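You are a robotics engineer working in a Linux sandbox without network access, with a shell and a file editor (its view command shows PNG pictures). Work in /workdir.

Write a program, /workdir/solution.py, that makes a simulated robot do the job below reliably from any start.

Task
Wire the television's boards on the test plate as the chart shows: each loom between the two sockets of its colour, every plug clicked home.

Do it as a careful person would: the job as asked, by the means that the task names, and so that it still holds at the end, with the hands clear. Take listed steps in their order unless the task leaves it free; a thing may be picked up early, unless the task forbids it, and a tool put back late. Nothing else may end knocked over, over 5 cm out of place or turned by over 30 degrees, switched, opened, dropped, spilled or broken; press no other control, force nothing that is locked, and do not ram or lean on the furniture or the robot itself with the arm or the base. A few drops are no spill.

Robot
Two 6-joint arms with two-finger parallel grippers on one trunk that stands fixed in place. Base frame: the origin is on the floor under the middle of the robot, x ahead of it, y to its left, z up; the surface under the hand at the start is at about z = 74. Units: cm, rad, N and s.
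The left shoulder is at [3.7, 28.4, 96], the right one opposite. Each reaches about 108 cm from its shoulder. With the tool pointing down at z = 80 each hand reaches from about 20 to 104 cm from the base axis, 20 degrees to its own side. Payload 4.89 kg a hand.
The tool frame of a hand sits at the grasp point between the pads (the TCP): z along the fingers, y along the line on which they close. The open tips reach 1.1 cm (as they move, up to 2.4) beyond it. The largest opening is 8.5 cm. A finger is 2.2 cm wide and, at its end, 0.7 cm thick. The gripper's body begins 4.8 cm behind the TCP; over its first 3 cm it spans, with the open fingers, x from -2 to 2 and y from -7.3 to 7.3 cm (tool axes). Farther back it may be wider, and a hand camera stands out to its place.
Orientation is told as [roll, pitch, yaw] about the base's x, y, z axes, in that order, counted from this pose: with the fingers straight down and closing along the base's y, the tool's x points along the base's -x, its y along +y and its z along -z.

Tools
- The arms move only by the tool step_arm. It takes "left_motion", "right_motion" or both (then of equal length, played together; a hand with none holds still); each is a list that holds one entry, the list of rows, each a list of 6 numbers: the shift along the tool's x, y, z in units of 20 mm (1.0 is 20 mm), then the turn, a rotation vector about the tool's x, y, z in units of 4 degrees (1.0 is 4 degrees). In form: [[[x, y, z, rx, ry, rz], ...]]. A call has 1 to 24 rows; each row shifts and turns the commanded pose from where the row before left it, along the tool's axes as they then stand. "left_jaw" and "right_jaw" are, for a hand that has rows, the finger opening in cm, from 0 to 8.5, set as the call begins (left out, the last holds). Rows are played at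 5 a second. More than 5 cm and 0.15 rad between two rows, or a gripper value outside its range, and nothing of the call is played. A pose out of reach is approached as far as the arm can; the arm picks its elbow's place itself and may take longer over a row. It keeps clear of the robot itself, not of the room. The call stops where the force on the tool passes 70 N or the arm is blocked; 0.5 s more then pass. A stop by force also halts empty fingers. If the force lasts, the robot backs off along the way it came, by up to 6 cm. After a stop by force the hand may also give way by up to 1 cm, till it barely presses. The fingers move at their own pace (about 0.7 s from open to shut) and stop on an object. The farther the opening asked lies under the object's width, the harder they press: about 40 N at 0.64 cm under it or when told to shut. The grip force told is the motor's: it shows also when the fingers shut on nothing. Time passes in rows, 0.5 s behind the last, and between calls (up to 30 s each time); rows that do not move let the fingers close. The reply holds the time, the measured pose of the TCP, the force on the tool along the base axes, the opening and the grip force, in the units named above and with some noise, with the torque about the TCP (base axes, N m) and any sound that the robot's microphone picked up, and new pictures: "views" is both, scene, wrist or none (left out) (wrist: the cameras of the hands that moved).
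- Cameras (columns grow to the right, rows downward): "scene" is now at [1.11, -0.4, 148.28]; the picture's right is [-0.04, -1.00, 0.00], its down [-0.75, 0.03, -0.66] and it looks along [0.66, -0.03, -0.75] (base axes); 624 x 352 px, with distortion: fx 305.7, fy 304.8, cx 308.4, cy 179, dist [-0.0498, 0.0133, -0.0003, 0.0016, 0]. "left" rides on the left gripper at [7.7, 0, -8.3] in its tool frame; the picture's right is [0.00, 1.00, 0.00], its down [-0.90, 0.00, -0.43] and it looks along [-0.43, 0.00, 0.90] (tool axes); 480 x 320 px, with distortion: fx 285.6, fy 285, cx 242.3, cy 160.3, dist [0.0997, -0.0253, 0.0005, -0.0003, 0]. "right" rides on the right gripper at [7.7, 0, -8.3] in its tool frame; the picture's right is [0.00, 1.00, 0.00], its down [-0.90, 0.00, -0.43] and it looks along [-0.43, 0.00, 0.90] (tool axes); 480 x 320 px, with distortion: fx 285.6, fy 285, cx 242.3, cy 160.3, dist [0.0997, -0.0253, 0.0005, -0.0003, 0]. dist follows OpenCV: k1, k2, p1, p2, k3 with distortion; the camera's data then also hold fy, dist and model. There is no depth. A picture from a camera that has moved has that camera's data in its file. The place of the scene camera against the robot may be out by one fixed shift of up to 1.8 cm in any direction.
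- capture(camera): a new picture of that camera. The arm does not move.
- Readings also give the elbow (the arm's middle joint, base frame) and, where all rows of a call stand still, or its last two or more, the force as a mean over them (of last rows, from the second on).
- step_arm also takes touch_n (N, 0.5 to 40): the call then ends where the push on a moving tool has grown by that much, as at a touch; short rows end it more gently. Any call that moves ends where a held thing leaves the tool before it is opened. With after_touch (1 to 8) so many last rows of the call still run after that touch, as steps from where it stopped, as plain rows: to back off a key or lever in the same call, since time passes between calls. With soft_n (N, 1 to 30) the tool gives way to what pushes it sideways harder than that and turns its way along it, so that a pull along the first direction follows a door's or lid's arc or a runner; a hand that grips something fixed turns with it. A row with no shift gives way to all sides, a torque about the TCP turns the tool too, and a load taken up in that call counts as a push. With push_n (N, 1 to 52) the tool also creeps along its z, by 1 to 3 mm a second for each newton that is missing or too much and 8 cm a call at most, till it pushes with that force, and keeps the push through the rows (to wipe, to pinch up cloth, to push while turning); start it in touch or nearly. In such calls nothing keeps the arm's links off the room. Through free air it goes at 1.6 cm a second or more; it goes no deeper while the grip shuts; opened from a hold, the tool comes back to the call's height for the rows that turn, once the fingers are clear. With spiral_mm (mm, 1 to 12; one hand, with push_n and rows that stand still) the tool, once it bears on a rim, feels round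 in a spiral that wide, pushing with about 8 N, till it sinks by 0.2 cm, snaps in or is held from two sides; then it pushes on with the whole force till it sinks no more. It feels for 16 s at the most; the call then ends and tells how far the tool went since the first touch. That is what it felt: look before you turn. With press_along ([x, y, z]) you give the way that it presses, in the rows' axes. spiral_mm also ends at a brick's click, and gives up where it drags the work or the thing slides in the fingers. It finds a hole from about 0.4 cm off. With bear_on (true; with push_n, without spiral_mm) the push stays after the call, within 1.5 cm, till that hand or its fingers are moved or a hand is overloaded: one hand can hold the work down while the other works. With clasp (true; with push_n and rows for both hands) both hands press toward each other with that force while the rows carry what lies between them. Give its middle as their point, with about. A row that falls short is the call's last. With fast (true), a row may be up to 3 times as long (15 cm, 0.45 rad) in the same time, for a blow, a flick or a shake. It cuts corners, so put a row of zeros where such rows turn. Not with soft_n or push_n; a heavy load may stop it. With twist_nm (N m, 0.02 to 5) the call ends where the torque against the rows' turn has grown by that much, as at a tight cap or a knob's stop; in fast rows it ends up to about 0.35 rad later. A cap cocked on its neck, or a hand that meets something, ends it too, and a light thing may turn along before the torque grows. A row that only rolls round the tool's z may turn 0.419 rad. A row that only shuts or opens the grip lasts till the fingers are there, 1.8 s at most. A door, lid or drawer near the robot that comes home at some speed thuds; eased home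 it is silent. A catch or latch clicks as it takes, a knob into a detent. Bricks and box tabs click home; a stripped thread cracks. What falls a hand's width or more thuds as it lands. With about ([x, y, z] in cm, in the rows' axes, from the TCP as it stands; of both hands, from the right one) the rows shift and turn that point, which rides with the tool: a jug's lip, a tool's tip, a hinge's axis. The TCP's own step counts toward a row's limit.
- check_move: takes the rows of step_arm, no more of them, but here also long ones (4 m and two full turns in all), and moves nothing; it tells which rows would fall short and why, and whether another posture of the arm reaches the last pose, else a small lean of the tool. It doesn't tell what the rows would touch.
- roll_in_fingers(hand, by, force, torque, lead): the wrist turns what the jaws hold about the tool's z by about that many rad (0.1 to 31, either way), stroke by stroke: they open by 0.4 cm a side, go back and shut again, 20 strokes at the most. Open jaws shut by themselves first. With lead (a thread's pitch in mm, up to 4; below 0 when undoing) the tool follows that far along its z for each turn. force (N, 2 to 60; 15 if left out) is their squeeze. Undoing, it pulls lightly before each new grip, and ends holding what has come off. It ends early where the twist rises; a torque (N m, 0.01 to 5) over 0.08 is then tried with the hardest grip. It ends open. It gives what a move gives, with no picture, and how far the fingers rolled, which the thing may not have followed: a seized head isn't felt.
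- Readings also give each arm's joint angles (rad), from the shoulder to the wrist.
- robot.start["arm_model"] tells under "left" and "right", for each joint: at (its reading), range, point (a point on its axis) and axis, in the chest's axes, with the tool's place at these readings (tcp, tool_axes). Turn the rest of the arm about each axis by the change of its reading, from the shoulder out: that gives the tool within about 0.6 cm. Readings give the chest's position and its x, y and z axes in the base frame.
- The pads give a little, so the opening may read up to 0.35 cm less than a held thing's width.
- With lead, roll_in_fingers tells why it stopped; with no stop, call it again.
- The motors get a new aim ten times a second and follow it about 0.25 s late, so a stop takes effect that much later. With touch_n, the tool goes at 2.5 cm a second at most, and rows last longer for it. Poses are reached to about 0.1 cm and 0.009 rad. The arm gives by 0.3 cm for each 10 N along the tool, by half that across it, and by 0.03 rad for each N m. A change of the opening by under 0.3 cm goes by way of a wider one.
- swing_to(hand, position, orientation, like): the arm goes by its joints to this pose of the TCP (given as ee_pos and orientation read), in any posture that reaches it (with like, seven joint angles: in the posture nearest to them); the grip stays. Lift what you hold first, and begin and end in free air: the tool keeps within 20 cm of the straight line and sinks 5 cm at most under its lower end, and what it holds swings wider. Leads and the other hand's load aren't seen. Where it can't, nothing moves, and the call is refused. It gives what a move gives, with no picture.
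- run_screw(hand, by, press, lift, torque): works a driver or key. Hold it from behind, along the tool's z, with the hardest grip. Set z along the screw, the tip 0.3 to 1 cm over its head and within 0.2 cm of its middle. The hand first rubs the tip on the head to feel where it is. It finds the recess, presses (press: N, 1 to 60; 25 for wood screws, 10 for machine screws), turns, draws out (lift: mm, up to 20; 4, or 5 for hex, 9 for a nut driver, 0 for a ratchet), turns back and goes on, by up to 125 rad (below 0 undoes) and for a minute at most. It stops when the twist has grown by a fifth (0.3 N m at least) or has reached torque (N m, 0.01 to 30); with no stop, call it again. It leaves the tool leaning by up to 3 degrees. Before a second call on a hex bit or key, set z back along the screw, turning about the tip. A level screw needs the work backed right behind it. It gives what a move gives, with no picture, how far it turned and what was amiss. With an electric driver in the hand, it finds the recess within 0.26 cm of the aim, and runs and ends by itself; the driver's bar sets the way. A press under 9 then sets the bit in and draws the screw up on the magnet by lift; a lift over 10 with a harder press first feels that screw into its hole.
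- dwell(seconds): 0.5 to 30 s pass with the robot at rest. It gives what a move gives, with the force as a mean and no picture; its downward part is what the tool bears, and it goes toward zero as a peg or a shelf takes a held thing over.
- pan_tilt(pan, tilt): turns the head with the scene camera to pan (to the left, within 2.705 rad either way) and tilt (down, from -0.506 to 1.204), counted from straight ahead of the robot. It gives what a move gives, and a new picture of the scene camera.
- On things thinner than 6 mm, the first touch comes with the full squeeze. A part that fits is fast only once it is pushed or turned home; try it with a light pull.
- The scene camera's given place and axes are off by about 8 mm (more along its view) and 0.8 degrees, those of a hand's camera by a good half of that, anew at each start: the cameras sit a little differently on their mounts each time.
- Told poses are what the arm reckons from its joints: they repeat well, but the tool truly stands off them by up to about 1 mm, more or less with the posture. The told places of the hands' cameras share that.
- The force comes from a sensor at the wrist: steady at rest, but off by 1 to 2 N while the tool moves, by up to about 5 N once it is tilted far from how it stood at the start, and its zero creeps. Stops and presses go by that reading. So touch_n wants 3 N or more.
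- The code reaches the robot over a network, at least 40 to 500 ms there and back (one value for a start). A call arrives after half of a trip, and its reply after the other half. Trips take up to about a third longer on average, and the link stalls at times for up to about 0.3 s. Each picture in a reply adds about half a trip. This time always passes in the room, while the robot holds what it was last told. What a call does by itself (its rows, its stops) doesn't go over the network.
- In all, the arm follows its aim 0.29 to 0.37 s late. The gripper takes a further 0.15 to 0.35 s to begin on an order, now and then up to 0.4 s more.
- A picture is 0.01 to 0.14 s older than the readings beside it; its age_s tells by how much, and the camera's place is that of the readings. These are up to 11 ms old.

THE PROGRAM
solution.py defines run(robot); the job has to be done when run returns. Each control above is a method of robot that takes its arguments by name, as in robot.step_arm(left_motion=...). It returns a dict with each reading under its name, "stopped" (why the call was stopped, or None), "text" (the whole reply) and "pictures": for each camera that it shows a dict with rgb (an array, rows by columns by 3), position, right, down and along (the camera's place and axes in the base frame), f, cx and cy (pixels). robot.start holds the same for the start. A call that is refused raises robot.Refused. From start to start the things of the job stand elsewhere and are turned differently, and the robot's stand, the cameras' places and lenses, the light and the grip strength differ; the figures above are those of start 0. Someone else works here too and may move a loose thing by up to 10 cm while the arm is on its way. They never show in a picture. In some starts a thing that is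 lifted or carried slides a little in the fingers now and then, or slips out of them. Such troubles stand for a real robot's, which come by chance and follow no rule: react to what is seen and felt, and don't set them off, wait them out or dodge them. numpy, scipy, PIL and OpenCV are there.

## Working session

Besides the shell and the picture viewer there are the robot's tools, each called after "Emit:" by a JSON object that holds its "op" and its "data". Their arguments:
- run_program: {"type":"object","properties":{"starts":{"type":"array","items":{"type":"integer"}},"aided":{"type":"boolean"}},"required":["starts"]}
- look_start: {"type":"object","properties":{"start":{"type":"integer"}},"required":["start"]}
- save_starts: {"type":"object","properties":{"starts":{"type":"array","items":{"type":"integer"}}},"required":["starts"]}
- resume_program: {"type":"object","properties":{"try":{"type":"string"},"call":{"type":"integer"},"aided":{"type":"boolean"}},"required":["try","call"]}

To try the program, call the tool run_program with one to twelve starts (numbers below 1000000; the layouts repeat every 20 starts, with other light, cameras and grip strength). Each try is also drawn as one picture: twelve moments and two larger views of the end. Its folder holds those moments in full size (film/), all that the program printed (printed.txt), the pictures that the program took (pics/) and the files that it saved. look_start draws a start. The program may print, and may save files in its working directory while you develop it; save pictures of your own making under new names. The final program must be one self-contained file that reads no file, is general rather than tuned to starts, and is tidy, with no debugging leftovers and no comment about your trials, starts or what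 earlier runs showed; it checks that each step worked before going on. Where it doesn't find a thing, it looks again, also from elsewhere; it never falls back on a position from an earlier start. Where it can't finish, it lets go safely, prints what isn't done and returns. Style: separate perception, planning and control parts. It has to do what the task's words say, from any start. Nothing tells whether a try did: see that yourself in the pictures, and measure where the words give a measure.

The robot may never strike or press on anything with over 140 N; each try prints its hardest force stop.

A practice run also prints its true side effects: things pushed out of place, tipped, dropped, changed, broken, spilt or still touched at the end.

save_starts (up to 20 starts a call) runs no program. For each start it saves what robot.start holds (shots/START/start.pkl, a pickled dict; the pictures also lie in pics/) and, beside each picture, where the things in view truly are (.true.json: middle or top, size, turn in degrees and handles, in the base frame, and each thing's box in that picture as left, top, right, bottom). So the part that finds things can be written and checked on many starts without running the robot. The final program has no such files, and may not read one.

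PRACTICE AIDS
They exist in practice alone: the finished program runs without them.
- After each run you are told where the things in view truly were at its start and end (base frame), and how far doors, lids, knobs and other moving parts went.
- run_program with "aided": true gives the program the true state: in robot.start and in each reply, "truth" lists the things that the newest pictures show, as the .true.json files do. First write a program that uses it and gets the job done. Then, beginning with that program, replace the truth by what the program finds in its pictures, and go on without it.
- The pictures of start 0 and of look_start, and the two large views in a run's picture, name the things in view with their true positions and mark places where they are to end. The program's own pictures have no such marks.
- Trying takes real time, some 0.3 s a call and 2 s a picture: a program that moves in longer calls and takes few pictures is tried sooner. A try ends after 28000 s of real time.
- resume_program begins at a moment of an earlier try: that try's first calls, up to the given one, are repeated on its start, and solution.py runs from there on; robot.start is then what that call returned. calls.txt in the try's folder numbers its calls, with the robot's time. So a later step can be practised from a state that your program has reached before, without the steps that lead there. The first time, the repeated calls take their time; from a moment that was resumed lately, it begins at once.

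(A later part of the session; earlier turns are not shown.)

```bash
cd /workdir && cat src/e_plan.py
```

```text
# =============================================================================================
# PLANNING
# =============================================================================================

TOOL_DOWN = np.diag([-1.0, 1.0, -1.0])
CAMERA_AT = np.array([7.7, 0.0, -8.3])
CAMERA_ALONG = unit([-0.43, 0.0, 0.90])
OTHER_FACE = Pose(np.zeros(3), turn(math.pi * Z))  # a plug is the same from both faces
WIDE_OPEN = 8.5
RUN_UP = 7.0        # the straight way to a grasp, along the fingers
HOVER = 2.5         # a held plug waits this high over its seat
TRAVEL_HEIGHT = 24.0
SHOULDER, WRIST_BEHIND, EASY_REACH = np.array([3.7, 28.4, 96.0]), 24.2, 81.0

# Kinds of grasp, in the order of preference: the fingers' slants, and their spin about the plug (degrees).
BY_SIDES, STEEPLY = ((48, 55, 62, 70), 0), ((35, 41), 0)
GRASP_KINDS = (BY_SIDES, STEEPLY, ((38, 48, 62), 90), ((38, 48, 62), -90))

# Where a loom's second plug can be stood, from its first socket and along the plate's axes.
STANDS = {"blue": ((0.7, 8.3),), "green": ((0, -13.2),), "orange": ((0, -8.8),),
          "yellow": ((0, 8.5), (0, -8.0)), "red": ((-0.3, -9.0),)}
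SPARE_STANDS = tuple(itertools.product((0, -3, 3, -6, 6), (-8.5, 8.5, -5.5, 5.5)))
# Seen from a plug that is held tongue-down, its twin hangs this far aside and below.
HANG_ASIDE, HANG_BELOW = 4.0, 13.6
ARCH_LIFT = 17.0    # a plug raised this high draws its fallen lead upright


def tool_axes(yaw, lean):
    """Tool axes with the fingers pointing down and, by `lean`, towards the heading `yaw` (degrees)."""
    return turn(math.radians(yaw) * Z) @ turn(-math.radians(lean) * Y) @ TOOL_DOWN


def camera_pose(target, distance, axes):
    """The tool pose with these axes from which the hand camera looks at `target`."""
    return Pose(np.asarray(target, float) - axes @ (CAMERA_ALONG * distance + CAMERA_AT), axes)


def between(start, end, step=3.0, angle=0.12):
    """Evenly spaced poses from one pose (left out) to another."""
    distance, spin = start.gap(end)
    count = max(1, math.ceil(distance / step), math.ceil(spin / angle))
    return [start.towards(end, (k + 1) / count) for k in range(count)]


def along(poses, step=3.0, angle=0.25):
    return poses[:1] + [pose for a, b in zip(poses, poses[1:]) for pose in between(a, b, step, angle)]


def backed(tool, by=RUN_UP):
    return tool.shifted(-by * tool.R[:, 2])


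def at_height(pose, z):
    return pose.shifted((z - pose.p[2]) * Z)


def raised(tool, z, side):
    """A tool pose at least this high, drawn towards the robot if the arm on that side would have to stretch."""
    tool = at_height(tool, max(tool.p[2], z))
    ahead, aside, up = backed(tool, WRIST_BEHIND).p - SHOULDER * [1, side, 1]
    return tool.shifted(-np.clip(ahead - math.sqrt(max(EASY_REACH ** 2 - aside ** 2 - up ** 2, 0)), 0, 15) * X)


def finger_reach(opening):
    """How far the fingertips stand beyond the TCP."""
    return 2.44 - 1.32 * ((opening - 1.5) / 7) ** 2


@functools.lru_cache(maxsize=None)
def hand_shape(opening):
    """The hand as balls in the tool frame, one a row: x, y, z, radius."""
    tip, gap = finger_reach(opening), opening / 2
    balls = [(0, 0, z, 3.9) for z in (-9, -12.5, -16, -19)] + [(0, 0, -23.8, 4.6)]
    balls += [(8.0, 0, -9.5, 2.1), (5.0, 0, -10, 1.2), (-5.0, 0, -8.5, 2.2)]  # the camera, its stalk, the block opposite
    for sign in (-1, 1):
        balls += [(0, sign * (gap + 1.5), -3.8, 2), (0, sign * 4.9, -6.5, 2)]
        for back, x, y in itertools.product((0, 0.4, 0.9, 1.6, 2.6), np.linspace(-1.1, 1.1, 5), (0, 0.4, 0.8)):
            balls.append((x, sign * (gap + y), tip - back, 0))
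        for back, x in itertools.product((0.55, 1.0, 1.5, 2.1, 2.8, 3.5, 4.3, 5.1), (-0.9, 0, 0.9)):
            out = np.interp(back, (0.55, 1.8, 3.4, 5.1), (1.45, 1.8, 2.4, 3.1))
            balls.append((x, sign * (gap + out), tip - back, 0))
    return np.array(balls)


def box_in(frame, low, high):
    low, high = np.array(low, float), np.array(high, float)
    return Pose(frame.apply((low + high) / 2), frame.R), (high - low) / 2


def plug_box(colour, plug):
    half = PLUG_WIDTH[colour] / 2
    return box_in(plug, (-PLUG_HALF_THICK, -half, PLUG_BACK), (PLUG_HALF_THICK, half, PLUG_TIP))


def lead_between(first, second, sway=np.zeros(3)):
    """Points along the curve that a lead takes between its two plugs."""
    ends = [plug.apply(PLUG_BACK * Z) for plug in (first, second)]
    pull = 0.72 * math.sqrt(max(LEAD_LENGTH ** 2 - np.sum((ends[0] - ends[1]) ** 2), 0)) - 0.4 * np.linalg.norm(sway)
    bends = [end - pull * plug.R[:, 2] + sway for end, plug in zip(ends, (first, second))]
    t = np.linspace(0, 1, 30)[:, None]
    return (1 - t) ** 3 * ends[0] + 3 * (1 - t) * t * ((1 - t) * bends[0] + t * bends[1]) + t ** 3 * ends[1]


def seat_pose(plate, colour, k):
    """Where a plug is when it is home in a socket."""
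    return plate @ Pose(np.array(SOCKETS[colour][k]) + PLUG_FRONT * Z, plug_axes(-Z, -X))


def fixed_boxes(plate, chart):
    """The plate with all that stands on it, and the chart (or the strip where it may be)."""
    boxes = [box_in(plate, (x0, y0, -1), (x1, y1, top)) for x0, x1, y0, y1, top in PLATE_PARTS]
    for colour, _, mouth in all_sockets():
        half = np.array([SOCKET_HALF_THICK, PLUG_WIDTH[colour] / 2 + SOCKET_WALL, 0])
        boxes.append(box_in(plate, mouth - half - 2 * Z, mouth + half))
    foot = plate @ (chart or plate_pose(PLATE_HALF[0] + 3, 0, 0, 0))
    half = CHART_HALF_WIDTH + (1 if chart else 12)
    boxes.append(box_in(foot.nudged([0, 0, 0, 0, CHART_LEAN, 0]), (-0.8, -half, -1), (14, half, CHART_LENGTH + 2)))
    return boxes


class Room:
    """What the hand keeps off: the table, boxes, lying leads, arched leads (which give way) and failed grasps."""

    def __init__(self, table, boxes, leads, arches, misses):
        self.table, self.boxes, self.leads, self.arches, self.misses = table, boxes, leads, arches, misses
        self.middles, self.axes, self.halves = map(np.array, zip(*((f.p, f.R, half) for f, half in self.boxes)))
        self.lead_tree, self.arch_tree = (cKDTree(np.vstack([[0, 0, -999], *lines])) for lines in (leads, arches))

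    def plus(self, boxes=(), leads=(), arches=()):
        return Room(self.table, [*self.boxes, *boxes], [*self.leads, *leads], [*self.arches, *arches], self.misses)

    def misgiving(self, tool):
        """About 0.75 for each grasp like this that has failed, less for one from another side or a little away."""
        gaps = (backed(tool, -2).gap(backed(miss, -2)) for miss in self.misses)
        return sum(math.exp(-distance ** 2) * (0.25 + 0.5 * math.exp(-4 * angle ** 2)) for distance, angle in gaps)

    def box_gap(self, points):
        """Each point's distance from the nearest box; below zero inside one."""
        over = abs(np.einsum("nbi,bij->nbj", points[:, None] - self.middles, self.axes)) - self.halves
        return (np.linalg.norm(np.maximum(over, 0), axis=-1) + np.minimum(over.max(-1), 0)).min(1)

    def table_gap(self, points):
        """The least distance of these points from the boxes and the lying leads."""
        return float(min(self.box_gap(points).min(), self.lead_tree.query(points)[0].min()))

    def gap(self, tools, opening):
        """The hand's least distance from firm things.  The table is well known and may just be touched."""
        shape = hand_shape(opening)
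        points, radii = np.vstack([tool.apply(shape[:, :3]) for tool in tools]), np.tile(shape[:, 3], len(tools))
        gaps = np.minimum(self.box_gap(points), self.lead_tree.query(points)[0] - LEAD_RADIUS) - radii
        height = np.min(points[:, 2] - radii) - self.table
        return float(min(gaps.min(), 0.4 + min(height, 8 * height)))

    def arch_gaps(self, tools, opening):
        shape = hand_shape(opening)
        return np.array([np.min(self.arch_tree.query(tool.apply(shape[:, :3]))[0] - shape[:, 3]) for tool in tools])

    def brush(self, tools, opening):
        """How much the hand comes among the arches on its way through these poses."""
        return float(np.maximum(1.5 - self.arch_gaps(tools, opening), 0).sum())

    def free(self, tools, opening, margin):
        return self.arch_gaps(tools, opening).min() > margin and self.gap(tools, opening) > margin

    def way_out(self, tool, opening):
        """Waypoints that draw the hand back.  From under an arch it first slips out low and sideways."""
        def trouble(way):
            tools, rising = along([tool] + way, 1.5)[2:], between(*([tool] + way)[-2:], 1.5)
            return (self.brush(rising, opening) + 0.1 * self.brush(tools, opening) + 0.3 * len(tools)
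                    + 10 * max(0.5 - self.gap(tools, opening), 0))

        clear, well_clear = (tool.nudged(times * np.array([1.35, 0, -1.9, 0, 0, 0])) for times in (1, 2.5))
        beside = [clear.nudged([0, aside, 0, 0, 0, 0]) for aside in (-8, -5, 5, 8)]
        ways = [[backed(tool, RUN_UP + 2)], [well_clear, backed(well_clear, 5)]]
        return min(ways + [[clear, out, backed(out)] for out in beside], key=trouble)

    def route(self, start, goal, opening, side):
        """Waypoints for an empty hand: straight where that is free, else over the top."""
        if self.free(along([start, goal]), opening, 2.0):
            return [goal]
        return [raised(tool, self.table + TRAVEL_HEIGHT, side) for tool in (start, goal)] + [goal]


@dataclass(frozen=True)
class Grasp:
    """The tool in the plug's frame, the width between the shut pads, and the play at each open one."""
    hold: Pose
    width: float
    play: float
    cost: float

    @property
    def jaw(self):
        return round(self.width + 2 * self.play, 2)


def slanted(tip, slant, width, spin):
    """A hold across the plug's y, the fingers slanted from its face towards its tongue; then spun about its z."""
    sin, cos = math.sin(slant), math.cos(slant)
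    axes = np.array([[sin, 0, -cos], [0, 1, 0], [cos, 0, sin]])
    return Pose(np.zeros(3), turn(math.radians(spin) * Z)) @ Pose(np.array(tip) - finger_reach(width) * axes[:, 2], axes)


@functools.lru_cache(maxsize=None)
def body_grasps(colour, kind=BY_SIDES):
    """Grasps by a plug's narrow sides or, with a spin, its faces that leave the pads clear of the socket; the best first."""
    slants, spin = kind
    width, deep = (2 * PLUG_HALF_THICK, PLUG_WIDTH[colour] / 2) if spin else (PLUG_WIDTH[colour], PLUG_HALF_THICK)
    side = np.array(list(itertools.product(np.linspace(-0.9, 0.9, 10) * deep, [0], np.linspace(-1.3, 0.6, 20))))
    grasps = []
    for degrees, spare, out in itertools.product(slants, (0.4, 0.6, 0.85, 1.1),
                                                 (-0.5, -0.15, 0.2, 0.5) if spin else (0.25, 0.4, 0.48, 0.6)):
        slant = math.radians(degrees)
        tip = (out, 0, PLUG_FRONT - spare - min((deep + SOCKET_WALL - out) / math.tan(slant), 1.1 * math.cos(slant)))
        on_pad = slanted(tip, slant, width, 0).local(side)
        covered = np.mean((abs(on_pad[:, 0]) < 1.1) & (on_pad[:, 2] < finger_reach(width)))
        for play in (0.65, 0.5, 0.35):
            cost = 0.85 * (0.6 - covered) + 0.008 * abs(degrees - 55) + 2 * (0.65 - play) ** 2
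            grasps.append(Grasp(slanted(tip, slant, width, spin), width, play, cost))
    return sorted(grasps, key=lambda grasp: grasp.cost)


@functools.lru_cache(maxsize=None)
def lead_grasps(behind):
    """Pinches, from all sides, of a straight lead so far behind its plug.  Shallow ones by a pad's corner are poor."""
    grasps = []
    for degrees, spin, (deep, play, cost) in itertools.product(
            (0, 20, 35, 50), range(0, 360, 20),
            ((1.6, 0.9, 0), (0.9, 0.6, 0.15), (0.65, 0.55, 0.25), (0.4, 0.55, 0.35), (0.4, 0.35, 0.5))):
        slant = math.radians(degrees)
        tip = (1.1 * math.sin(slant) - deep, 0, PLUG_BACK - behind + 1 - 1.1 * math.cos(slant))
        hold = slanted(tip, slant, 2 * LEAD_RADIUS, spin)
        grasps.append(Grasp(hold, 2 * LEAD_RADIUS, play, cost + 0.2 * behind + 0.002 * degrees / deep ** 2))
    return grasps


def pinch_places(plug, lead):
    """(distance behind the plug, the pose that the plug would have if its lead ran straight on from there)."""
    yield 1.3, plug
    for k in (4, 6):
        way = unit(lead[k - 1] - lead[k + 1])
        axes = plug_axes(way, unit(np.cross(np.cross(way, plug.R[:, 0]), way)))
        yield k * LEAD_STEP, Pose(lead[k] + (k * LEAD_STEP - PLUG_BACK) * way, axes)


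def best_grasp(room, plug, goal, grasps):
    """The grasp with the best balance of room and firmness, both at `plug` and at `goal`; or None."""
    enough, best = 0.45, (-math.inf, None)
    for grasp in grasps:
        if enough - grasp.cost <= best[0]:
            break
        tool = plug @ grasp.hold
        gap, cost = room.gap([tool], grasp.jaw), grasp.cost + room.misgiving(tool)
        if gap > 0 and cost < grasp.cost + 1 and min(gap, enough) - cost > best[0]:
            gap = min(gap, room.gap([goal @ grasp.hold] + [backed(tool, by) for by in (1, 3, RUN_UP)], grasp.jaw))
            if gap > 0 and min(gap, enough) - cost > best[0]:
                best = (min(gap, enough) - cost, grasp)
    return best[1]


def stand_pose(room, colour, seat, stand):
    """A plug on its tongue at `stand` from a seat, let down onto what is there."""
    pose = at_height(seat.nudged([-stand[0], stand[1], 0, 0, 0, 0]), room.table + PLUG_TIP)
    corners = np.array(list(itertools.product((-0.3, 0.3), PLUG_WIDTH[colour] * np.array([-0.4, 0, 0.4]), [PLUG_TIP])))
    while room.box_gap(pose.apply(corners)).min() < 0:
        pose = pose.shifted(0.1 * Z)
    return pose


def choose_stand(room, colour, seat, other_seat):
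    """A place beside `seat` from which a standing plug can be taken to the other seat."""
    def hand_at(stand):
        plug = stand_pose(room, colour, seat, stand)
        grasp = plug.p[2] < seat.p[2] + 1 and best_grasp(room, plug, other_seat, body_grasps(colour))
        return grasp and [plug @ grasp.hold, backed(plug @ grasp.hold, 3)]

    for stand in STANDS[colour]:
        if hand_at(stand):
            return stand
    hands = {stand: hand_at(stand) for stand in SPARE_STANDS}
    return min((stand for stand in hands if hands[stand]), default=STANDS[colour][0],
               key=lambda stand: room.brush(hands[stand], 3.0) + 0.2 * math.dist(stand, STANDS[colour][0]))


def faces(plug, like):
    """The plug's two equal poses, the one whose face is nearer to `like`'s first."""
    return sorted((plug, plug @ OTHER_FACE), key=lambda pose: pose.gap(like)[1])


def face_up(plug):
    return plug if plug.R[2, 0] > 0 else plug @ OTHER_FACE


def lead_plug(plugs, stand):
    """A lying loom's plugs, first the one that, stood up, has its twin on the side of the stand."""
    first, second = map(face_up, plugs)
    aside = first.local(second.p)[1] - second.local(first.p)[1]
    return (first, second) if aside * stand[1] > 0 else (second, first)


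def lies_ready(plug, twin, table):
    """Whether a loom lies on the table in a U, its plugs fairly flat and side by side."""
    _, aside, ahead = plug.local(twin.p)
    return (min(plug.R[2, 0], twin.R[2, 0]) > 0.7 and max(plug.p[2], twin.p[2]) < table + 1.5
            and plug.R[:, 2] @ twin.R[:, 2] > 0.6 and 2.5 < abs(aside) < 9 and abs(ahead) < 3.5)


def stand_up(plug, twin, swing):
    """Plug poses that raise a lying loom's U upright, close to the table, and lift it.

    The U also swings about the twin, by `swing` degrees, so that the wrist comes towards the robot.
    """
    heading = unit(plug.R[:, 2] * [1, 1, 0])
    spin = turn(math.copysign(math.radians(swing), heading[1]) * Z)
    upright = Pose(twin.p + spin @ (plug.p - twin.p) + 2.5 * Z, spin @ plug_axes(-Z, heading))
    return [plug.shifted(1.5 * Z), upright, upright.shifted(16 * Z)]


def pick_plans(room, colour, plug, twin, seat, margin=0.5):
    """Ways to take a lying loom and stand it up, as (grasp, plug poses), the plainest first."""
    grasp = best_grasp(room.plus([plug_box(colour, twin)]), plug, seat, body_grasps(colour))
    for swing in (0, 15, 30, 45, 60) if grasp else ():
        rise = stand_up(plug, twin, swing)
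        tools = along([pose @ grasp.hold for pose in rise])
        if room.free(tools, grasp.width, 0.3) and room.free(tools[4:], grasp.width, margin):
            yield grasp, rise


def carry_routes(room, start, seat, stand, grasp):
    """Plug poses from a lifted loom to over its first socket, setting the twin on its stand; the best first."""
    side = math.copysign(1, stand[1])
    over = seat.shifted(seat.R @ [-stand[0], stand[1] - side * HANG_ASIDE, 0])
    landing = [over.shifted(16 * Z), over.shifted(3.5 * Z), seat.shifted(HOVER * Z)]
    hanging = np.array([[0, side * 4.7, below] for below in np.linspace(0, HANG_BELOW + PLUG_TIP, 6)])
    routes = []
    for height, inwards in itertools.product((23, 28, 34), (0, 7, 14)):
        top = room.table + height
        route = [start, at_height(start.shifted(-inwards * X), top), at_height(over, top)]
        poses = along(route)
        points = np.vstack([pose.apply(hanging) for pose in poses])
        gap = min(room.box_gap(points).min(), room.arch_tree.query(points)[0].min() - 2,
                  room.gap([pose @ grasp.hold for pose in poses], grasp.width))
        routes.append((0.02 * (height + inwards) - min(gap, 3.0), route[1:] + landing))
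    return [route for _, route in sorted(routes, key=lambda entry: entry[0])]


def fetch_route(room, plug, seat, grasp):
    """Plug poses from where a loom's second plug stands to over its socket."""
    def trouble(route):
        poses = along(route, 1.5)
        tools = [pose @ grasp.hold for pose in poses]
        gap = min(room.gap(tools, grasp.width), room.box_gap(np.array([pose.apply(PLUG_TIP * Z) for pose in poses])).min())
        return room.brush(tools, grasp.width) + 0.05 * len(poses) + 10 * max(0.8 - gap, 0)

    routes = []
    for rise, back, share in itertools.product((0.5, 3, 6), (0, 2), (0, 0.6, 1)):
        top = max(seat.p[2] + HOVER, plug.p[2] + 1.5) + rise
        corner = seat.shifted(seat.R @ [back, share * seat.local(plug.p)[1], 0])
        routes.append([at_height(plug, top), at_height(corner, top), seat.shifted(HOVER * Z)])
    return min(routes, key=trouble)


@dataclass(frozen=True)
class Move:
    """A plug's move by its lead: from, to, how high over the table at least, and what speaks against it."""
    start: Pose
    goal: Pose
    height: float
    cost: float


def shift_plans(room, lead, moves):
    """Ways to make one of the moves, as (grasp, plug poses), the best first."""
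    plans = []
    for move, behind, start in ((move, *place) for move in moves for place in pinch_places(move.start, lead)):
        top = max(start.p[2] + 1, move.goal.p[2] + 1, room.table + move.height)
        while room.box_gap(np.array([at_height(pose, top).p for pose in along([start, move.goal], 1.0)])).min() < 1.5:
            top += 0.5
        path = [start, at_height(start, top), at_height(move.goal, top), move.goal]
        for grasp in lead_grasps(behind):
            ends = [start @ grasp.hold, move.goal @ grasp.hold]
            gap = room.gap(ends, grasp.jaw) if max(tool.R[2, 2] for tool in ends) < -0.45 else 0
            if gap <= 0:
                continue
            tools = along([backed(ends[0])] + [pose @ grasp.hold for pose in path] + [backed(ends[1])], 4, 0.5)
            awkward = sum(0.3 * abs(tool.R[2, 1]) + 0.3 * max(-tool.R[0, 2], 0) + 0.1 * tool.R[0, 0] for tool in ends)
            if room.gap(tools, grasp.jaw) > 0:
                hindrance = room.misgiving(ends[0]) + 0.05 * room.brush(tools, grasp.jaw) - min(gap, 0.6)
                plans.append((move.cost + grasp.cost + awkward + hindrance, grasp, path))
    return [plan[1:] for plan in sorted(plans, key=lambda plan: plan[0])]


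def standing_moves(plug, seated, stand):
    """Moves that put a second plug back on its stand with the bend of its lead towards the seated plug."""
    side = math.copysign(1, stand.local(seated.p)[1])
    start = min(faces(plug, stand),
                key=lambda pose: pose.gap(stand)[1] - 0.25 * np.clip(side * pose.local(seated.p)[1], -4, 4))
    return [Move(start, stand.nudged([0, 0, 0, 0, 0, spin]), ARCH_LIFT, abs(spin) / 3 + 2 * (1 + plug.R[2, 2]))
            for spin in (0, -0.45, 0.45)]


def lying_moves(room, colour, plug, seated):
    """Moves that lay a fallen second plug on a level place with room for the fingers, the shortest first."""
    if plug.R[2, 2] < -0.8:
        return
    heading = unit(plug.R[:, 2] * [1, 1, 0])
    start = Pose(plug.p, plug_axes(plug.R[:, 2], np.cross(plug.R[:, 2], unit(np.cross(Z, heading)))))
    half, steps, moves = PLUG_WIDTH[colour] / 2, np.arange(-9, 9.1, 0.75), []
    under = np.array(list(itertools.product([-PLUG_HALF_THICK - 0.1], (-half / 2, half / 2), (PLUG_BACK, PLUG_FRONT))))
    grasp = next(grasp for grasp in body_grasps(colour, STEEPLY) if grasp.play > 0.6)
    for x, y, level, spin in itertools.product(steps, steps, (0, PLATE_TOP, BOARD_Z), (0, -0.45, 0.45, -0.9, 0.9)):
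        middle = np.append(plug.p[:2] + [x, y], room.table + level + PLUG_HALF_THICK)
        goal = Pose(middle, plug_axes(turn(spin * Z) @ heading, Z))
        moves.append(Move(start, goal, 0, 0.15 * math.hypot(x, y) + 0.4 * abs(spin)))
    for move in sorted(moves, key=lambda move: move.cost):
        points, tool = move.goal.apply(under), move.goal @ grasp.hold
        borne = points[0, 2] < room.table or room.box_gap(points).max() < 0
        if (borne and room.box_gap(points + 0.6 * Z).min() > 0.4 and np.linalg.norm(move.goal.p - seated.p) < 15
                and min(room.gap([tool, backed(tool)], grasp.jaw + more) for more in (0, 1)) > 0):
            yield move


def unhooking_moves(room, plug, pivot, other_lead):
    """Moves that swing a lying plug about a point of its lead to the other side of another lead."""
    moves = []
    for spin in turn(np.outer(np.radians(np.arange(-70, 71, 4)), Z)):
        goal = Pose(pivot + spin @ (plug.p - pivot), spin @ plug.R)
        if len(crossings(np.array([plug.p, goal.p]), other_lead)) == 1:
            moves.append(Move(plug, goal, 2.0, -room.table_gap(goal.apply([-Z, Z]))))
    return sorted(moves, key=lambda move: move.cost)[:4]


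def lying_places(room, plate, colour, plug, twin, stand):
    """Pairs of poses beside the plate to which a loom's plugs can be moved for picking; the nearest first."""
    aside = math.copysign(PLUG_WIDTH[colour] + 3.2, stand[1])
    side = math.copysign(1, plate.local(plug.p + twin.p - plate.p)[1])
    pairs = []
    for x, y, heading in itertools.product(np.arange(-26, 21, 1.5), np.arange(22, 37, 1.5), range(45, 136, 15)):
        tongue = turn(-side * math.radians(heading) * Z) @ X
        first = plate @ Pose(np.array([x, side * y, PLUG_HALF_THICK]), plug_axes(tongue, Z))
        pairs.append((first, first.shifted(aside * first.R[:, 1])))
    if lies_ready(plug, plug.shifted(aside * plug.R[:, 1]), room.table):
        pairs.append((plug, plug.shifted(aside * plug.R[:, 1])))
    if lies_ready(twin, twin.shifted(aside * twin.R[:, 1]), room.table):
        pairs.append((twin.shifted(-aside * twin.R[:, 1]), twin))

    def effort(pair):
        return sum(np.linalg.norm(new.p - old.p) + 5 * np.linalg.norm(new.R[:, 2] - old.R[:, 2])
                   for new, old in zip(pair, (plug, twin)))

    for first, second in sorted(pairs, key=effort):
        middles, lead = np.array([first.p, second.p]), lead_between(first, second)
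        if min(room.table_gap(middles) - 3.0, room.table_gap(lead) - 0.8) > 0:
            plan = next(pick_plans(room, colour, first, second, seat_pose(plate, colour, 0), 1.5), None)
            if plan:
                yield (first, second), plan


def viewpoints(room, target, opening):
    """Free tool poses that show `target`: low and near ones first, each well apart from the one before."""
    options = []
    for yaw, (distance, lean) in itertools.product(range(-75, 76, 15), ((23, 30), (28, 20), (33, 5))):
        pose = camera_pose(target, distance, tool_axes(yaw, lean))
        if room.free([pose], opening, 1.5):
            options.append((0.1 * distance + 0.015 * abs(abs(yaw) - 25), pose))
    taken = []
    while options:
        def worth(option):
            sight = option[1].R @ CAMERA_ALONG
            apart = min((math.acos(min(1.0, sight @ other.R @ CAMERA_ALONG)) for other in taken), default=0)
            return 4 * min(apart, 0.8) - option[0]

        taken.append(options.pop(max(range(len(options)), key=lambda k: worth(options[k])))[1])
        yield taken[-1]
```

```bash
cd /workdir && cat src/f_arm.py
```

```text
# =============================================================================================
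# CONTROL
# =============================================================================================

class Trouble(Exception):
    """A step did not work."""


class OutOfReach(Trouble):
    """The arm has gone as far as it can."""


def rows_from(start, poses):
    """The rows of step_arm that lead from `start` through the poses."""
    steps = (a.inverse() @ b for a, b in zip([start] + poses, poses))
    return [[float(v) for v in (*step.p / 2, *np.degrees(rotvec_of(step.R)) / 4)] for step in steps]


class Arm:
    """One arm.  It keeps its commanded pose and, to be able to go back, the trail of earlier ones."""

    def __init__(self, robot, hand, readings):
        self.robot, self.hand, self.readings = robot, hand, readings
        self.side = 1 if hand == "left" else -1
        self.aim, self.jaw, self.trail = self.pose, WIDE_OPEN, []
        self.heard, self.held_width = [], None

    @property
    def pose(self):
        spin = Rotation.from_euler("xyz", self.readings[self.hand + "_orientation"]).as_matrix()
        return Pose(np.array(self.readings[self.hand + "_ee_pos"], float), spin @ TOOL_DOWN)

    @property
    def force(self):
        return np.array(self.readings[self.hand + "_wrist_force"], float)

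    @property
    def opening(self):
        return self.readings[self.hand + "_grip_width"]

    def reaches(self, poses):
        """Whether the arm can go through these poses, in straight lines from where it is."""
        try:
            reply = self.robot.check_move(**{self.hand + "_motion": [rows_from(self.aim, list(poses))]})
        except self.robot.Refused:
            return False
        return "short" not in reply["text"]

    def play(self, poses, jaw=None, rest=0, **feel):
        """Play poses, one a row, then `rest` still rows.  Returns why it stopped early, or None."""
        poses = list(poses)
        poses += [poses[-1] if poses else self.aim] * rest
        for first in range(0, len(poses), 24):
            part = poses[first:first + 24]
            order = {self.hand + "_motion": [rows_from(self.aim, part)], **feel}
            if jaw is not None:
                order[self.hand + "_jaw"] = self.jaw = float(jaw)
                self.held_width = None
            try:
                reply = self.robot.step_arm(**order)
            except self.robot.Refused as refusal:
                raise Trouble(f"the {self.hand} arm refused a move: {refusal}")
            self.readings.update(reply)
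            self.heard += [line for line in reply["text"].splitlines() if "heard" in line]
            stopped = reply["stopped"] or ("out of reach" if "out of reach" in reply["text"] else None)
            self.aim = self.pose if stopped or "push_n" in feel else part[-1]
            if self.held_width and self.opening < self.held_width - 0.2:
                self.held_width, stopped = None, "what it held has slipped"
            if stopped:
                return stopped
        return None

    def go(self, waypoints, step=3.0, angle=0.12, **options):
        """Straight from waypoint to waypoint; anything that stops the arm is Trouble."""
        poses = [self.aim]
        for waypoint in waypoints:
            poses += between(poses[-1], waypoint, step, angle)
        stopped = self.play(poses[1:], **options)
        if stopped:
            self.trail += poses[:1 + min(range(len(poses)), key=lambda k: sum(poses[k].gap(self.aim)))]
            raise (OutOfReach if stopped == "out of reach" else Trouble)(f"the {self.hand} arm was stopped: {stopped}")
        self.trail += poses[:-1]

    def go_towards(self, waypoints, **options):
        """As near to each waypoint in turn as the arm reaches."""
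        for waypoint in waypoints:
            with contextlib.suppress(OutOfReach):
                self.go([waypoint], **options)

    def retrace(self, higher):
        """Back along the trail, so much higher, leaving out stretches that are out of reach."""
        trail = [pose.shifted(higher * Z) for pose in reversed(self.trail)]
        for first in range(0, len(trail), 6):
            with contextlib.suppress(OutOfReach):
                self.go(trail[first:first + 6], step=2.0)
        self.trail = []

    def set_jaw(self, jaw):
        self.play([], jaw=jaw, rest=6)

    def grip(self, width):
        """Shut the fingers on a thing of this width; from here on a slip stops the arm."""
        self.set_jaw(0)
        self.trail = []
        if not -0.25 < self.opening - width < (0.12 if width > 1 else 0.4):
            raise Trouble(f"the fingers shut to {self.opening:.2f} cm on a width of {width:.2f} cm")
        self.held_width = self.opening

    def press_down(self, spiral_mm):
        """Feel for the hole under the held thing and press it in.  Returns whether it clicked."""
        before = len(self.heard)
        self.play([], rest=5, push_n=22, spiral_mm=spiral_mm, press_along=[float(v) for v in self.aim.R.T @ -Z])
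        return any("snap" in sound or "click" in sound for sound in self.heard[before:])

    def picture(self):
        return self.robot.capture(camera=self.hand)["pictures"][self.hand]
```

```bash
cd /workdir && cat src/g_job.py
```

```text
# =============================================================================================
# THE JOB
# =============================================================================================

# Views of the sockets for the left hand, mirrored for the right: target, distance, yaw, lean.
SURVEY_VIEWS = (((0, 4, 2.5), 30, 0, 0), ((-4, 6, 2.5), 18, 0, 30),
                ((2, 6, 2.5), 19, -35, 0), ((0, 7, 2.5), 20, 90, -55))
# The spots, left of the plate, round which the table is looked over; mirrored for the right.
TABLE_SPOTS = ((-4, 28), (-20, 14), (8, 40))
LOOKING_JAW = 4.0
STEPS_PER_TURN, MOST_TURNS = 10, 12


class Bench:
    """What is known of the plate, the chart and the looms."""

    def __init__(self, plate, chart):
        self.survey, self.chart = Survey(plate), chart
        self.home = set()   # (colour, index) of the sockets with a plug clicked home
        self.lying = {}     # colour: the Loom, while neither plug is home
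        self.loose = {}     # colour: the pose of the other plug, while one is home
        self.sway = {}      # colour: the side to which its arch leans
        self.misses = []    # the tool poses of grasps that have failed

    @property
    def plate(self):
        return self.survey.plate

    def seat(self, colour, k):
        return seat_pose(self.plate, colour, k)

    def empty(self, colour):
        return [k for k in (0, 1) if (colour, k) not in self.home]

    def room(self, without=None):
        """All that is in the way, but for the loose parts of the loom `without`."""
        boxes = fixed_boxes(self.plate, self.chart) + [plug_box(colour, self.seat(colour, k)) for colour, k in self.home]
        leads, arches = [], []
        for colour in SOCKETS:
            empty = self.empty(colour)
            if colour == without:
                continue
            if not empty:
                sway = 6 * self.sway.get(colour, 0) * self.plate.R[:, 1]
                arches.append(lead_between(self.seat(colour, 0), self.seat(colour, 1), sway))
            elif len(empty) == 1 and colour in self.loose:
                boxes.append(plug_box(colour, self.loose[colour]))
                arches.append(lead_between(self.seat(colour, 1 - empty[0]), self.loose[colour]))
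            elif colour in self.lying:
                boxes += [plug_box(colour, plug) for plug in self.lying[colour].plugs]
                leads.append(self.lying[colour].lead)
        return Room(self.plate.p[2], boxes, leads, arches, self.misses)


class Job:
    def __init__(self, robot):
        self.robot, self.bench = robot, None
        readings = dict(robot.start)
        self.arms = {hand: Arm(robot, hand, readings) for hand in HANDS}
        self.models = {colour: PlugModel(colour) for colour in SOCKETS}
        self.worker = {colour: self.arm_for(pair[0][1]) for colour, pair in SOCKETS.items()}
        self.last_held = {}     # colour: where the loom was when it was last let go
        self.untangled = []     # the looms, once for each step that was taken to free them
        self.tried = {}         # colour: the places where its second plug has been set down anew

    def arm_for(self, side):
        return self.arms["left" if side > 0 else "right"]

    def both_arms(self, colour):
        return self.worker[colour], self.arm_for(-self.worker[colour].side)

    # ----- moving an empty hand -------------------------------------------------------------

    def park(self, arm):
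        spot = Pose(np.array([50, 56 * arm.side, TABLE_Z + 34]), TOOL_DOWN)
        if arm.aim.gap(spot)[0] > 1:
            arm.go_towards([raised(arm.aim, TABLE_Z + TRAVEL_HEIGHT + 4, arm.side), spot], jaw=WIDE_OPEN)

    def way_to(self, arm, goal, jaw):
        """Waypoints to a pose, once the other arm is out of the way."""
        self.park(self.arm_for(-arm.side))
        return self.bench.room().route(arm.aim, goal, max(jaw, arm.jaw), arm.side)

    def travel(self, arm, goal, jaw):
        arm.go(self.way_to(arm, goal, jaw), jaw=jaw, rest=2)

    def withdraw(self, arm, jaw, room=None):
        """Open the fingers and draw the hand back."""
        arm.set_jaw(jaw)
        arm.go_towards((room or self.bench.room()).way_out(arm.aim, jaw), step=1.2)

    # ----- looking --------------------------------------------------------------------------

    def view(self, arm):
        return View(arm.picture(), self.bench.survey.mount[arm.hand])

    def view_from(self, arm, pose, jaw=WIDE_OPEN):
        self.travel(arm, pose, jaw)
        return self.view(arm)

    def views_from(self, arm, poses, jaw):
        """Views from those of the poses that are in reach."""
        for pose in poses:
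            if arm.reaches(self.way_to(arm, pose, jaw)):
                yield self.view_from(arm, pose, jaw)

    def find_bench(self):
        """Find the plate and the chart, then fix the plate and the hand cameras by the sockets."""
        for arm in self.arms.values():
            self.park(arm)
        pan, tilt = self.robot.start["head pan, tilt"]
        for to_left, down in ((0, 0), (0, -0.15), (0.4, 0), (-0.4, 0), (0, 0.2)):
            scene = View(self.robot.pan_tilt(pan=pan + to_left, tilt=min(tilt + down, 1.2))["pictures"]["scene"])
            plate = find_plate(scene)
            if plate:
                self.bench = Bench(plate, find_chart(scene, plate))
                if self.bench.chart:
                    break
        if not self.bench:
            raise Trouble("the test plate is nowhere to be seen")
        survey = self.bench.survey
        for arm in self.arms.values():
            for k, (target, distance, yaw, lean) in enumerate(SURVEY_VIEWS):
                target = survey.plate.apply(np.multiply(target, [1, arm.side, 1]))
                view = self.view_from(arm, camera_pose(target, distance, tool_axes(yaw * arm.side, lean)))
                plate = align_plate(view, survey.plate, 7) if k == 0 else survey.plate
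                if not survey.sightings:
                    survey.plate = plate
                survey.add(arm.hand, view, spot_mouths(view, plate, 0.9))
                survey.solve()
            if survey.count(arm.hand) < 2:
                raise Trouble(f"the {arm.hand} hand's camera does not make out the sockets")

    def look_over(self, arm, spot):
        """Note the looms that lie flat on the table round a spot on this arm's side of the plate."""
        bench = self.bench
        target = bench.plate.apply([spot[0], spot[1] * arm.side, PLUG_HALF_THICK])
        for view in self.views_from(arm, [camera_pose(target, 40, tool_axes(90 * arm.side, -25.5))], WIDE_OPEN):
            points = level_grid(Pose(target, bench.plate.R), np.arange(-32, 32, 0.3), np.arange(-24, 24, 0.3))
            points = points[view.shows(view.project(points), 8) & beside_plate(bench.plate, points)]
            if bench.chart:
                points = points[~behind_chart(view, bench.plate @ bench.chart, points)]
            for colour in (colour for colour in SOCKETS if len(bench.empty(colour)) == 2):
                loom = find_loom(self.models[colour], view, clear_of_cloth([view], bench.plate, colour, points))
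                known = bench.lying.get(colour)
                if loom and (not known or self.worker[colour] is arm or loom.merit > known.merit):
                    bench.lying[colour], self.worker[colour] = loom, arm

    def loose_plugs(self, colour, views, centre, reach):
        """Fits of this colour's loose plugs within `reach` of `centre`, the best first."""
        room, steps = self.bench.room(colour), np.arange(-reach, reach, 0.3)
        ground = Pose(np.append(centre[:2], room.table), np.eye(3))
        points = np.vstack([level_grid(ground, steps, steps, z).reshape(-1, 3) for z in np.arange(0.5, 6.5, 0.3)])
        points = clear_of_cloth(views, self.bench.plate, colour, points)
        fits = find_anyhow(self.models[colour], views, points, room.table, lambda places: room.box_gap(places) > 0.33)
        return [fit for fit in fits if fit[1] > FAIR_FIT]

    def look_closely(self, arm, colour, centre):
        """The loose plug at about `centre`, or None, and the views that show it."""
        views = []
        for view in self.views_from(arm, viewpoints(self.bench.room(), centre, LOOKING_JAW), LOOKING_JAW):
            views.append(view)
            plug, score = max(self.loose_plugs(colour, views, centre, 4), default=(None, 0),
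                              key=lambda fit: min(fit[1], SURE_FIT) - 0.01 * np.linalg.norm(fit[0].p - centre))
            if len(views) == 3 or score > SURE_FIT:
                return plug, views
        return None, views

    def search(self, arm, colour, centres, wanted):
        """Loose plugs in any attitude, sought from high up round one centre after another."""
        found = []
        for centre in centres:
            centre = np.append(centre[:2], self.bench.plate.p[2] + 2)
            poses = [camera_pose(centre, 35, tool_axes(yaw, 3)) for yaw in (-75, -25, 25, 75)]
            found += self.loose_plugs(colour, list(self.views_from(arm, poses, WIDE_OPEN)), centre, 15)
            found = distinct_fits(found)[:wanted]
            if len(found) == wanted and found[-1][1] > SURE_FIT:
                break
        if len(found) < wanted:
            raise Trouble("a plug is nowhere to be seen")
        return [plug for plug, _ in found]

    def find_loose_loom(self, colour):
        """A loom that is not plugged in: looked for flat on the table, then anywhere and in any attitude."""
        bench, (arm, other_arm) = self.bench, self.both_arms(colour)
        before = bench.lying.pop(colour, None)
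        centres = [self.last_held.pop(colour)] if colour in self.last_held else []
        looks = [(arm, TABLE_SPOTS[0])] if centres else itertools.product((arm, other_arm), TABLE_SPOTS)
        for look in looks:
            self.look_over(*look)
            if colour in bench.lying:
                return bench.lying[colour]
        centres += [before.plugs[0].p] if before else []
        centres += [bench.plate.apply([x, y * arm.side, 0]) for y in (5, 30) for x in (-14, 10)]
        plugs = self.search(arm, colour, centres, 2)
        bench.lying[colour], self.last_held[colour] = Loom(tuple(plugs), lead_between(*plugs), FAIR_FIT), plugs[0].p
        return bench.lying[colour]

    def inspect(self):
        """Look at the wired sockets; those without a plug down in them no longer count as done."""
        bench = self.bench
        for arm in self.arms.values():
            arm.heard.clear()
            sockets = [(colour, k) for colour, k in bench.home if SOCKETS[colour][0][1] * arm.side > 0]
            target = bench.plate.apply([0, 8 * arm.side, 3])
            poses = [camera_pose(target, 33, tool_axes(yaw, 12)) for yaw in (-20, 20)] if sockets else []
            views = list(self.views_from(arm, poses, WIDE_OPEN))
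            mouths = set().union(*(spot_mouths(view, bench.plate, 0.4, sockets) for view in views))
            for colour, k in sockets:
                seat = bench.seat(colour, k)
                heights = [height_in_socket(self.models[colour], view, seat)[0] for view in views]
                if (colour, k) in mouths or min(heights, default=0) > 0.35:
                    bench.home.remove((colour, k))
                    bench.loose[colour], self.last_held[colour] = seat.shifted(0.7 * Z), seat.p

    # ----- handling -------------------------------------------------------------------------

    def close_on(self, arm, plug, grasp):
        """From the start of the run-up, take a plug."""
        tool = plug @ grasp.hold
        try:
            arm.go([backed(tool, 1.5)], step=1.5, jaw=grasp.jaw, rest=2)
            arm.play(between(arm.aim, tool, 0.3), touch_n=6)
            if arm.pose.gap(tool)[0] > 0.45:
                raise Trouble("the fingers met something short of the plug")
            arm.grip(grasp.width)
        except Trouble:
            self.bench.misses.append(tool)
            raise

    def press_home(self, arm, colour, k, held, spiral_mm):
        """Press the held plug down.  It is home if it clicks, or is both felt and seen to be at its seat."""
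        seat = self.bench.seat(colour, k)
        if not arm.press_down(spiral_mm):
            height, score = height_in_socket(self.models[colour], self.view(arm), seat)
            if height > 0.12 or score < FAIR_FIT or (arm.pose @ held).p[2] > seat.p[2] + 0.15:
                return False
        self.bench.home.add((colour, k))
        return True

    def plug_in(self, arm, colour, k, grasp):
        """Click the held plug, which hangs over its socket, home."""
        model, seat, held = self.models[colour], self.bench.seat(colour, k), grasp.hold.inverse()
        spread = HELD_SPREAD if abs(held.R[1, 1]) > 0.5 else HELD_BY_FACES_SPREAD
        for spiral_mm, ahead in ((4, 0), (6, 0), (6, 0.3), (6, -0.3)):
            arm.go([seat.shifted(HOVER * Z) @ held.inverse()], step=1, rest=2)
            if not arm.held_width:
                raise Trouble("the plug has slipped out of the fingers")
            seen, score = model.refine([self.view(arm)], arm.pose @ held, spread)
            if score > FAIR_FIT:
                held = arm.pose.inverse() @ seen
            arm.go([seat.shifted(0.9 * Z + ahead * X) @ held.inverse()], step=1, rest=2)
            if self.press_home(arm, colour, k, held, spiral_mm):
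                return
        raise Trouble("the plug does not click home")

    def shift_plug(self, colour, views, room, moves):
        """Move a plug by its lead, in the best way that either arm can follow.  Returns where to."""
        lead, refused = trace_lead(views, colour, moves[0].start, 5.0), []
        for grasp, path in shift_plans(room, lead, moves):
            tools = [pose @ grasp.hold for pose in path]
            if any(tools[0].gap(first)[1] + tools[-1].gap(last)[1] < 0.2 for first, *_, last in refused):
                continue
            for arm in self.both_arms(colour):
                if arm.reaches(self.way_to(arm, backed(tools[0]), grasp.jaw) + tools):
                    self.travel(arm, backed(tools[0]), grasp.jaw)
                    self.close_on(arm, path[0], grasp)
                    arm.go(tools[1:3] + [tools[3].shifted(Z)], step=1.0, angle=0.08)
                    arm.play(between(arm.aim, tools[3], 0.3), touch_n=6)
                    self.withdraw(arm, grasp.jaw + 0.4, room)
                    return path[-1]
            refused.append(tools)
        raise Trouble("the plug lies where neither it nor its lead can be taken")

    def lay_ready(self, arm, colour, plugs, stand):
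        """Move a loom that cannot be taken as it lies, plug by plug, to a free place on the table."""
        bench, refused = self.bench, []
        room = bench.room(colour)
        for goals, (grasp, rise) in lying_places(room, bench.plate, colour, *plugs, stand):
            if any(distance < 3 and angle < 0.2 for distance, angle in map(goals[0].gap, refused)):
                continue
            outwards = 1.5 * unit((goals[0].p - [0, 28 * arm.side, 0]) * [1, 1, 0])
            tools = [pose @ grasp.hold for pose in [goals[0].shifted(outwards), goals[0].shifted(-outwards), *rise]]
            if arm.reaches(self.way_to(arm, backed(tools[0]), grasp.jaw) + tools):
                break
            refused.append(goals[0])
        else:
            raise Trouble("there is no free place to take the loom from")
        plugs = list(plugs)
        for k in sorted((0, 1), key=lambda k: -np.linalg.norm(goals[k].p - plugs[1 - k].p)):
            distance, angle = plugs[k].gap(goals[k])
            if distance < 0.6 and angle < 0.2:
                continue
            plug, views = self.look_closely(arm, colour, plugs[k].p)
            if not plug or np.linalg.norm(plug.p - plugs[1 - k].p) < 1:
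                return
            on_plate = room.box_gap(lead_between(plug, plugs[1 - k]) * [1, 1, 0] + room.table * Z).min() < -0.3
            moves = [Move(start, goals[k], TRAVEL_HEIGHT * on_plate, start.gap(goals[k])[1])
                     for start in faces(plug, goals[k])]
            self.last_held[colour] = goals[k].p
            plugs[k] = self.shift_plug(colour, views, room.plus([plug_box(colour, plugs[1 - k])]), moves)

    def untangle(self, arm, colour):
        """If another lead lies over this loom's, unhook the two or else wire the other first.  Returns whether so."""
        bench, loom = self.bench, self.bench.lying[colour]
        for other in (other for other in bench.lying if other != colour and len(bench.empty(other)) == 2):
            other_lead = bench.lying[other].lead
            found = overlaps(loom.view, {colour: loom.lead, other: other_lead}) if loom.view else []
            under = [k for k, on_top in found if not on_top]
            if not under or self.untangled.count(colour) == 3:
                continue
            self.untangled.append(colour)
            end = 0 if found[0][1] else -1
            if found[end][1]:
                plug, views = self.look_closely(arm, colour, loom.plugs[end].p)
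                room = bench.room(colour).plus([plug_box(colour, loom.plugs[~end])])
                moves = plug and unhooking_moves(room, face_up(plug), loom.lead[under[end]], other_lead)
                if moves:
                    self.shift_plug(colour, views, room, moves)
            else:
                self.wire(other)
            return True
        return False

    def plan_first(self, arm, colour, plug, twin, stand):
        """(grasp, tool poses that stand the loom up, tool poses that carry it), all in reach; or None."""
        room, seat = self.bench.room(colour), self.bench.seat(colour, 0)
        if not lies_ready(plug, twin, room.table):
            return None
        for grasp, rise in pick_plans(room, colour, plug, twin, seat):
            tool = plug @ grasp.hold
            way_in = self.way_to(arm, backed(tool), grasp.jaw) + [tool]
            routes = carry_routes(room, rise[-1], seat, stand, grasp)
            rise = [pose @ grasp.hold for pose in rise]
            for route in routes[:4] if arm.reaches(way_in + rise) else ():
                route = [pose @ grasp.hold for pose in route]
                if arm.reaches(way_in + rise + route):
                    return grasp, rise, route
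        return None

    def first_plug(self, colour):
        """Take a loom from the table, stand one plug beside the far socket and click the other into it."""
        bench, model = self.bench, self.models[colour]
        loom = self.find_loose_loom(colour)
        arm, room, seat = self.worker[colour], bench.room(colour), bench.seat(colour, 0)
        if self.untangle(arm, colour):
            return
        stand = choose_stand(room, colour, seat, bench.seat(colour, 1))
        plug, twin = lead_plug(loom.plugs, stand)
        plan = self.plan_first(arm, colour, plug, twin, stand)
        if plan:
            view = self.view_from(arm, backed(plug @ plan[0].hold), 6.0)
            (plug, score), (twin, _) = (model.refine([view], pose, LYING_SPREAD) for pose in (plug, twin))
            plug = plug if score > FAIR_FIT else self.look_closely(arm, colour, plug.p)[0]
            if not plug:
                raise Trouble("the loom is no longer where it was")
            plug = face_up(plug)
            plan = self.plan_first(arm, colour, plug, twin, stand)
        if not plan:
            self.lay_ready(arm, colour, (plug, twin), stand)
            return
        grasp, rise, route = plan
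        try:
            self.close_on(arm, plug, grasp)
            arm.go(rise[:2], step=1.0, angle=0.08)
            arm.go(rise[2:] + route[:3], step=2.0, angle=0.08, rest=5)
            arm.go(route[3:], step=1.0)
            self.plug_in(arm, colour, 0, grasp)
        finally:
            self.last_held[colour] = arm.aim.p
        bench.loose[colour], bench.sway[colour] = stand_pose(room, colour, seat, stand), math.copysign(1, stand[1])
        self.withdraw(arm, grasp.jaw)

    def plan_second(self, colour, plug, seat):
        """(arm, the plug's pose by the face that suits, grasp, tool poses to over the socket), all in reach; or None."""
        room = self.bench.room(colour)
        for pose, kind in itertools.product(faces(plug, seat), GRASP_KINDS):
            grasp = best_grasp(room, pose, seat, body_grasps(colour, kind))
            if grasp:
                tool, *route = (at @ grasp.hold for at in [pose] + fetch_route(room, pose, seat, grasp))
                for arm in self.both_arms(colour):
                    if arm.reaches(self.way_to(arm, backed(tool), grasp.jaw) + [tool] + route):
                        return arm, pose, grasp, route
        return None

    def set_down_anew(self, colour, views, plug, seated, seat):
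        """Stand up or lay aside a second plug that cannot be taken; by preference where it has not been put before."""
        room, tried = self.bench.room(colour), self.tried.setdefault(colour, [])
        stand = stand_pose(room, colour, seated, choose_stand(room, colour, seated, seat))
        moves = standing_moves(plug, seated, stand) + list(itertools.islice(lying_moves(room, colour, plug, seated), 12))
        moves = [replace(move, cost=move.cost + sum(math.dist(move.goal.p, p) < 1.5 for p in tried)) for move in moves]
        own_lead = [lead_between(seated, plug)[:15]] + [lead_between(seated, stand, sway * X)[:24] for sway in (-4, 0, 4)]
        self.bench.loose[colour] = self.shift_plug(colour, views, room.plus(arches=own_lead), moves)
        tried.append(self.bench.loose[colour].p)

    def second_plug(self, colour):
        """Fetch a loom's loose plug and click it into the empty socket."""
        bench, model, arm = self.bench, self.models[colour], self.worker[colour]
        k = bench.empty(colour)[0]
        seat, seated = bench.seat(colour, k), bench.seat(colour, 1 - k)
        plug, views = self.look_closely(arm, colour, bench.loose[colour].p)
        if not plug:
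            centres = [(seated.p + bench.loose[colour].p) / 2] + [seated.p + 14 * way for way in (-X, Y, -Y, X)]
            bench.loose[colour], = self.search(arm, colour, centres, 1)
            return
        bench.loose[colour] = plug
        plan = self.plan_second(colour, plug, seat)
        if plan:
            views.append(self.view_from(plan[0], backed(plan[1] @ plan[2].hold), LOOKING_JAW))
            plug, score = model.refine(views if len(views) == 3 else model.clearest(views, plug), plug, NEAR_SPREAD)
            if score < FAIR_FIT:
                raise Trouble("the second plug is no longer where it was")
            plan = self.plan_second(colour, plug, seat)
        if not plan:
            self.set_down_anew(colour, views, plug, seated, seat)
            return
        arm, plug, grasp, route = plan
        self.close_on(arm, plug, grasp)
        in_mouth = np.all(abs(seat.local(plug.p)) < [0.3, 0.3, 0.6])
        if not (in_mouth and self.press_home(arm, colour, k, grasp.hold.inverse(), 2)):
            arm.go(route, step=1.2, angle=0.08)
            self.plug_in(arm, colour, k, grasp)
        self.withdraw(arm, grasp.jaw)

    # ----- the order of the work ------------------------------------------------------------

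    def let_go(self):
        """Put back what is held, higher up if it now hangs by its lead, and draw the hand away."""
        for arm in self.arms.values():
            with contextlib.suppress(Trouble):
                if arm.jaw == 0 and arm.opening > 0.2:
                    arm.retrace(0 if arm.held_width else 3.5)
            with contextlib.suppress(Trouble):
                if arm.jaw == 0 or arm.aim.p[2] < TABLE_Z + 8:
                    self.withdraw(arm, arm.jaw or min(max(arm.opening + 1.0, 2.0), WIDE_OPEN))

    def attempt(self, step, *details):
        try:
            step(*details)
        except Trouble as trouble:
            print(*details, trouble, sep=": ")
            self.let_go()

    def wire(self, colour):
        for _ in range(STEPS_PER_TURN):
            empty = self.bench.empty(colour)
            if empty:
                self.attempt(self.first_plug if len(empty) == 2 else self.second_plug, colour)

    def unwired(self):
        return [colour for colour in SOCKETS if not self.bench or self.bench.empty(colour)]

    def do(self):
        """Wire loom after loom.  One that comes out again goes first, one that fails goes last."""
        self.find_bench()
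        queue = list(SOCKETS)
        for _ in range(MOST_TURNS):
            colour = queue.pop(0)
            self.wire(colour)
            if self.bench.empty(colour):
                queue.append(colour)
            if not queue or any("pop" in sound for arm in self.arms.values() for sound in arm.heard):
                self.attempt(self.inspect)
                queue = [colour for colour in self.unwired() if colour not in queue] + queue
            if not queue:
                return

    def stand_back(self):
        self.let_go()
        for arm in self.arms.values():
            with contextlib.suppress(Trouble):
                self.park(arm)


def run(robot):
    job = Job(robot)
    try:
        job.attempt(job.do)
    finally:
        job.stand_back()
        unwired = job.unwired()
        print("Not done, the looms: " + ", ".join(unwired) if unwired else "All five looms are wired.")
```

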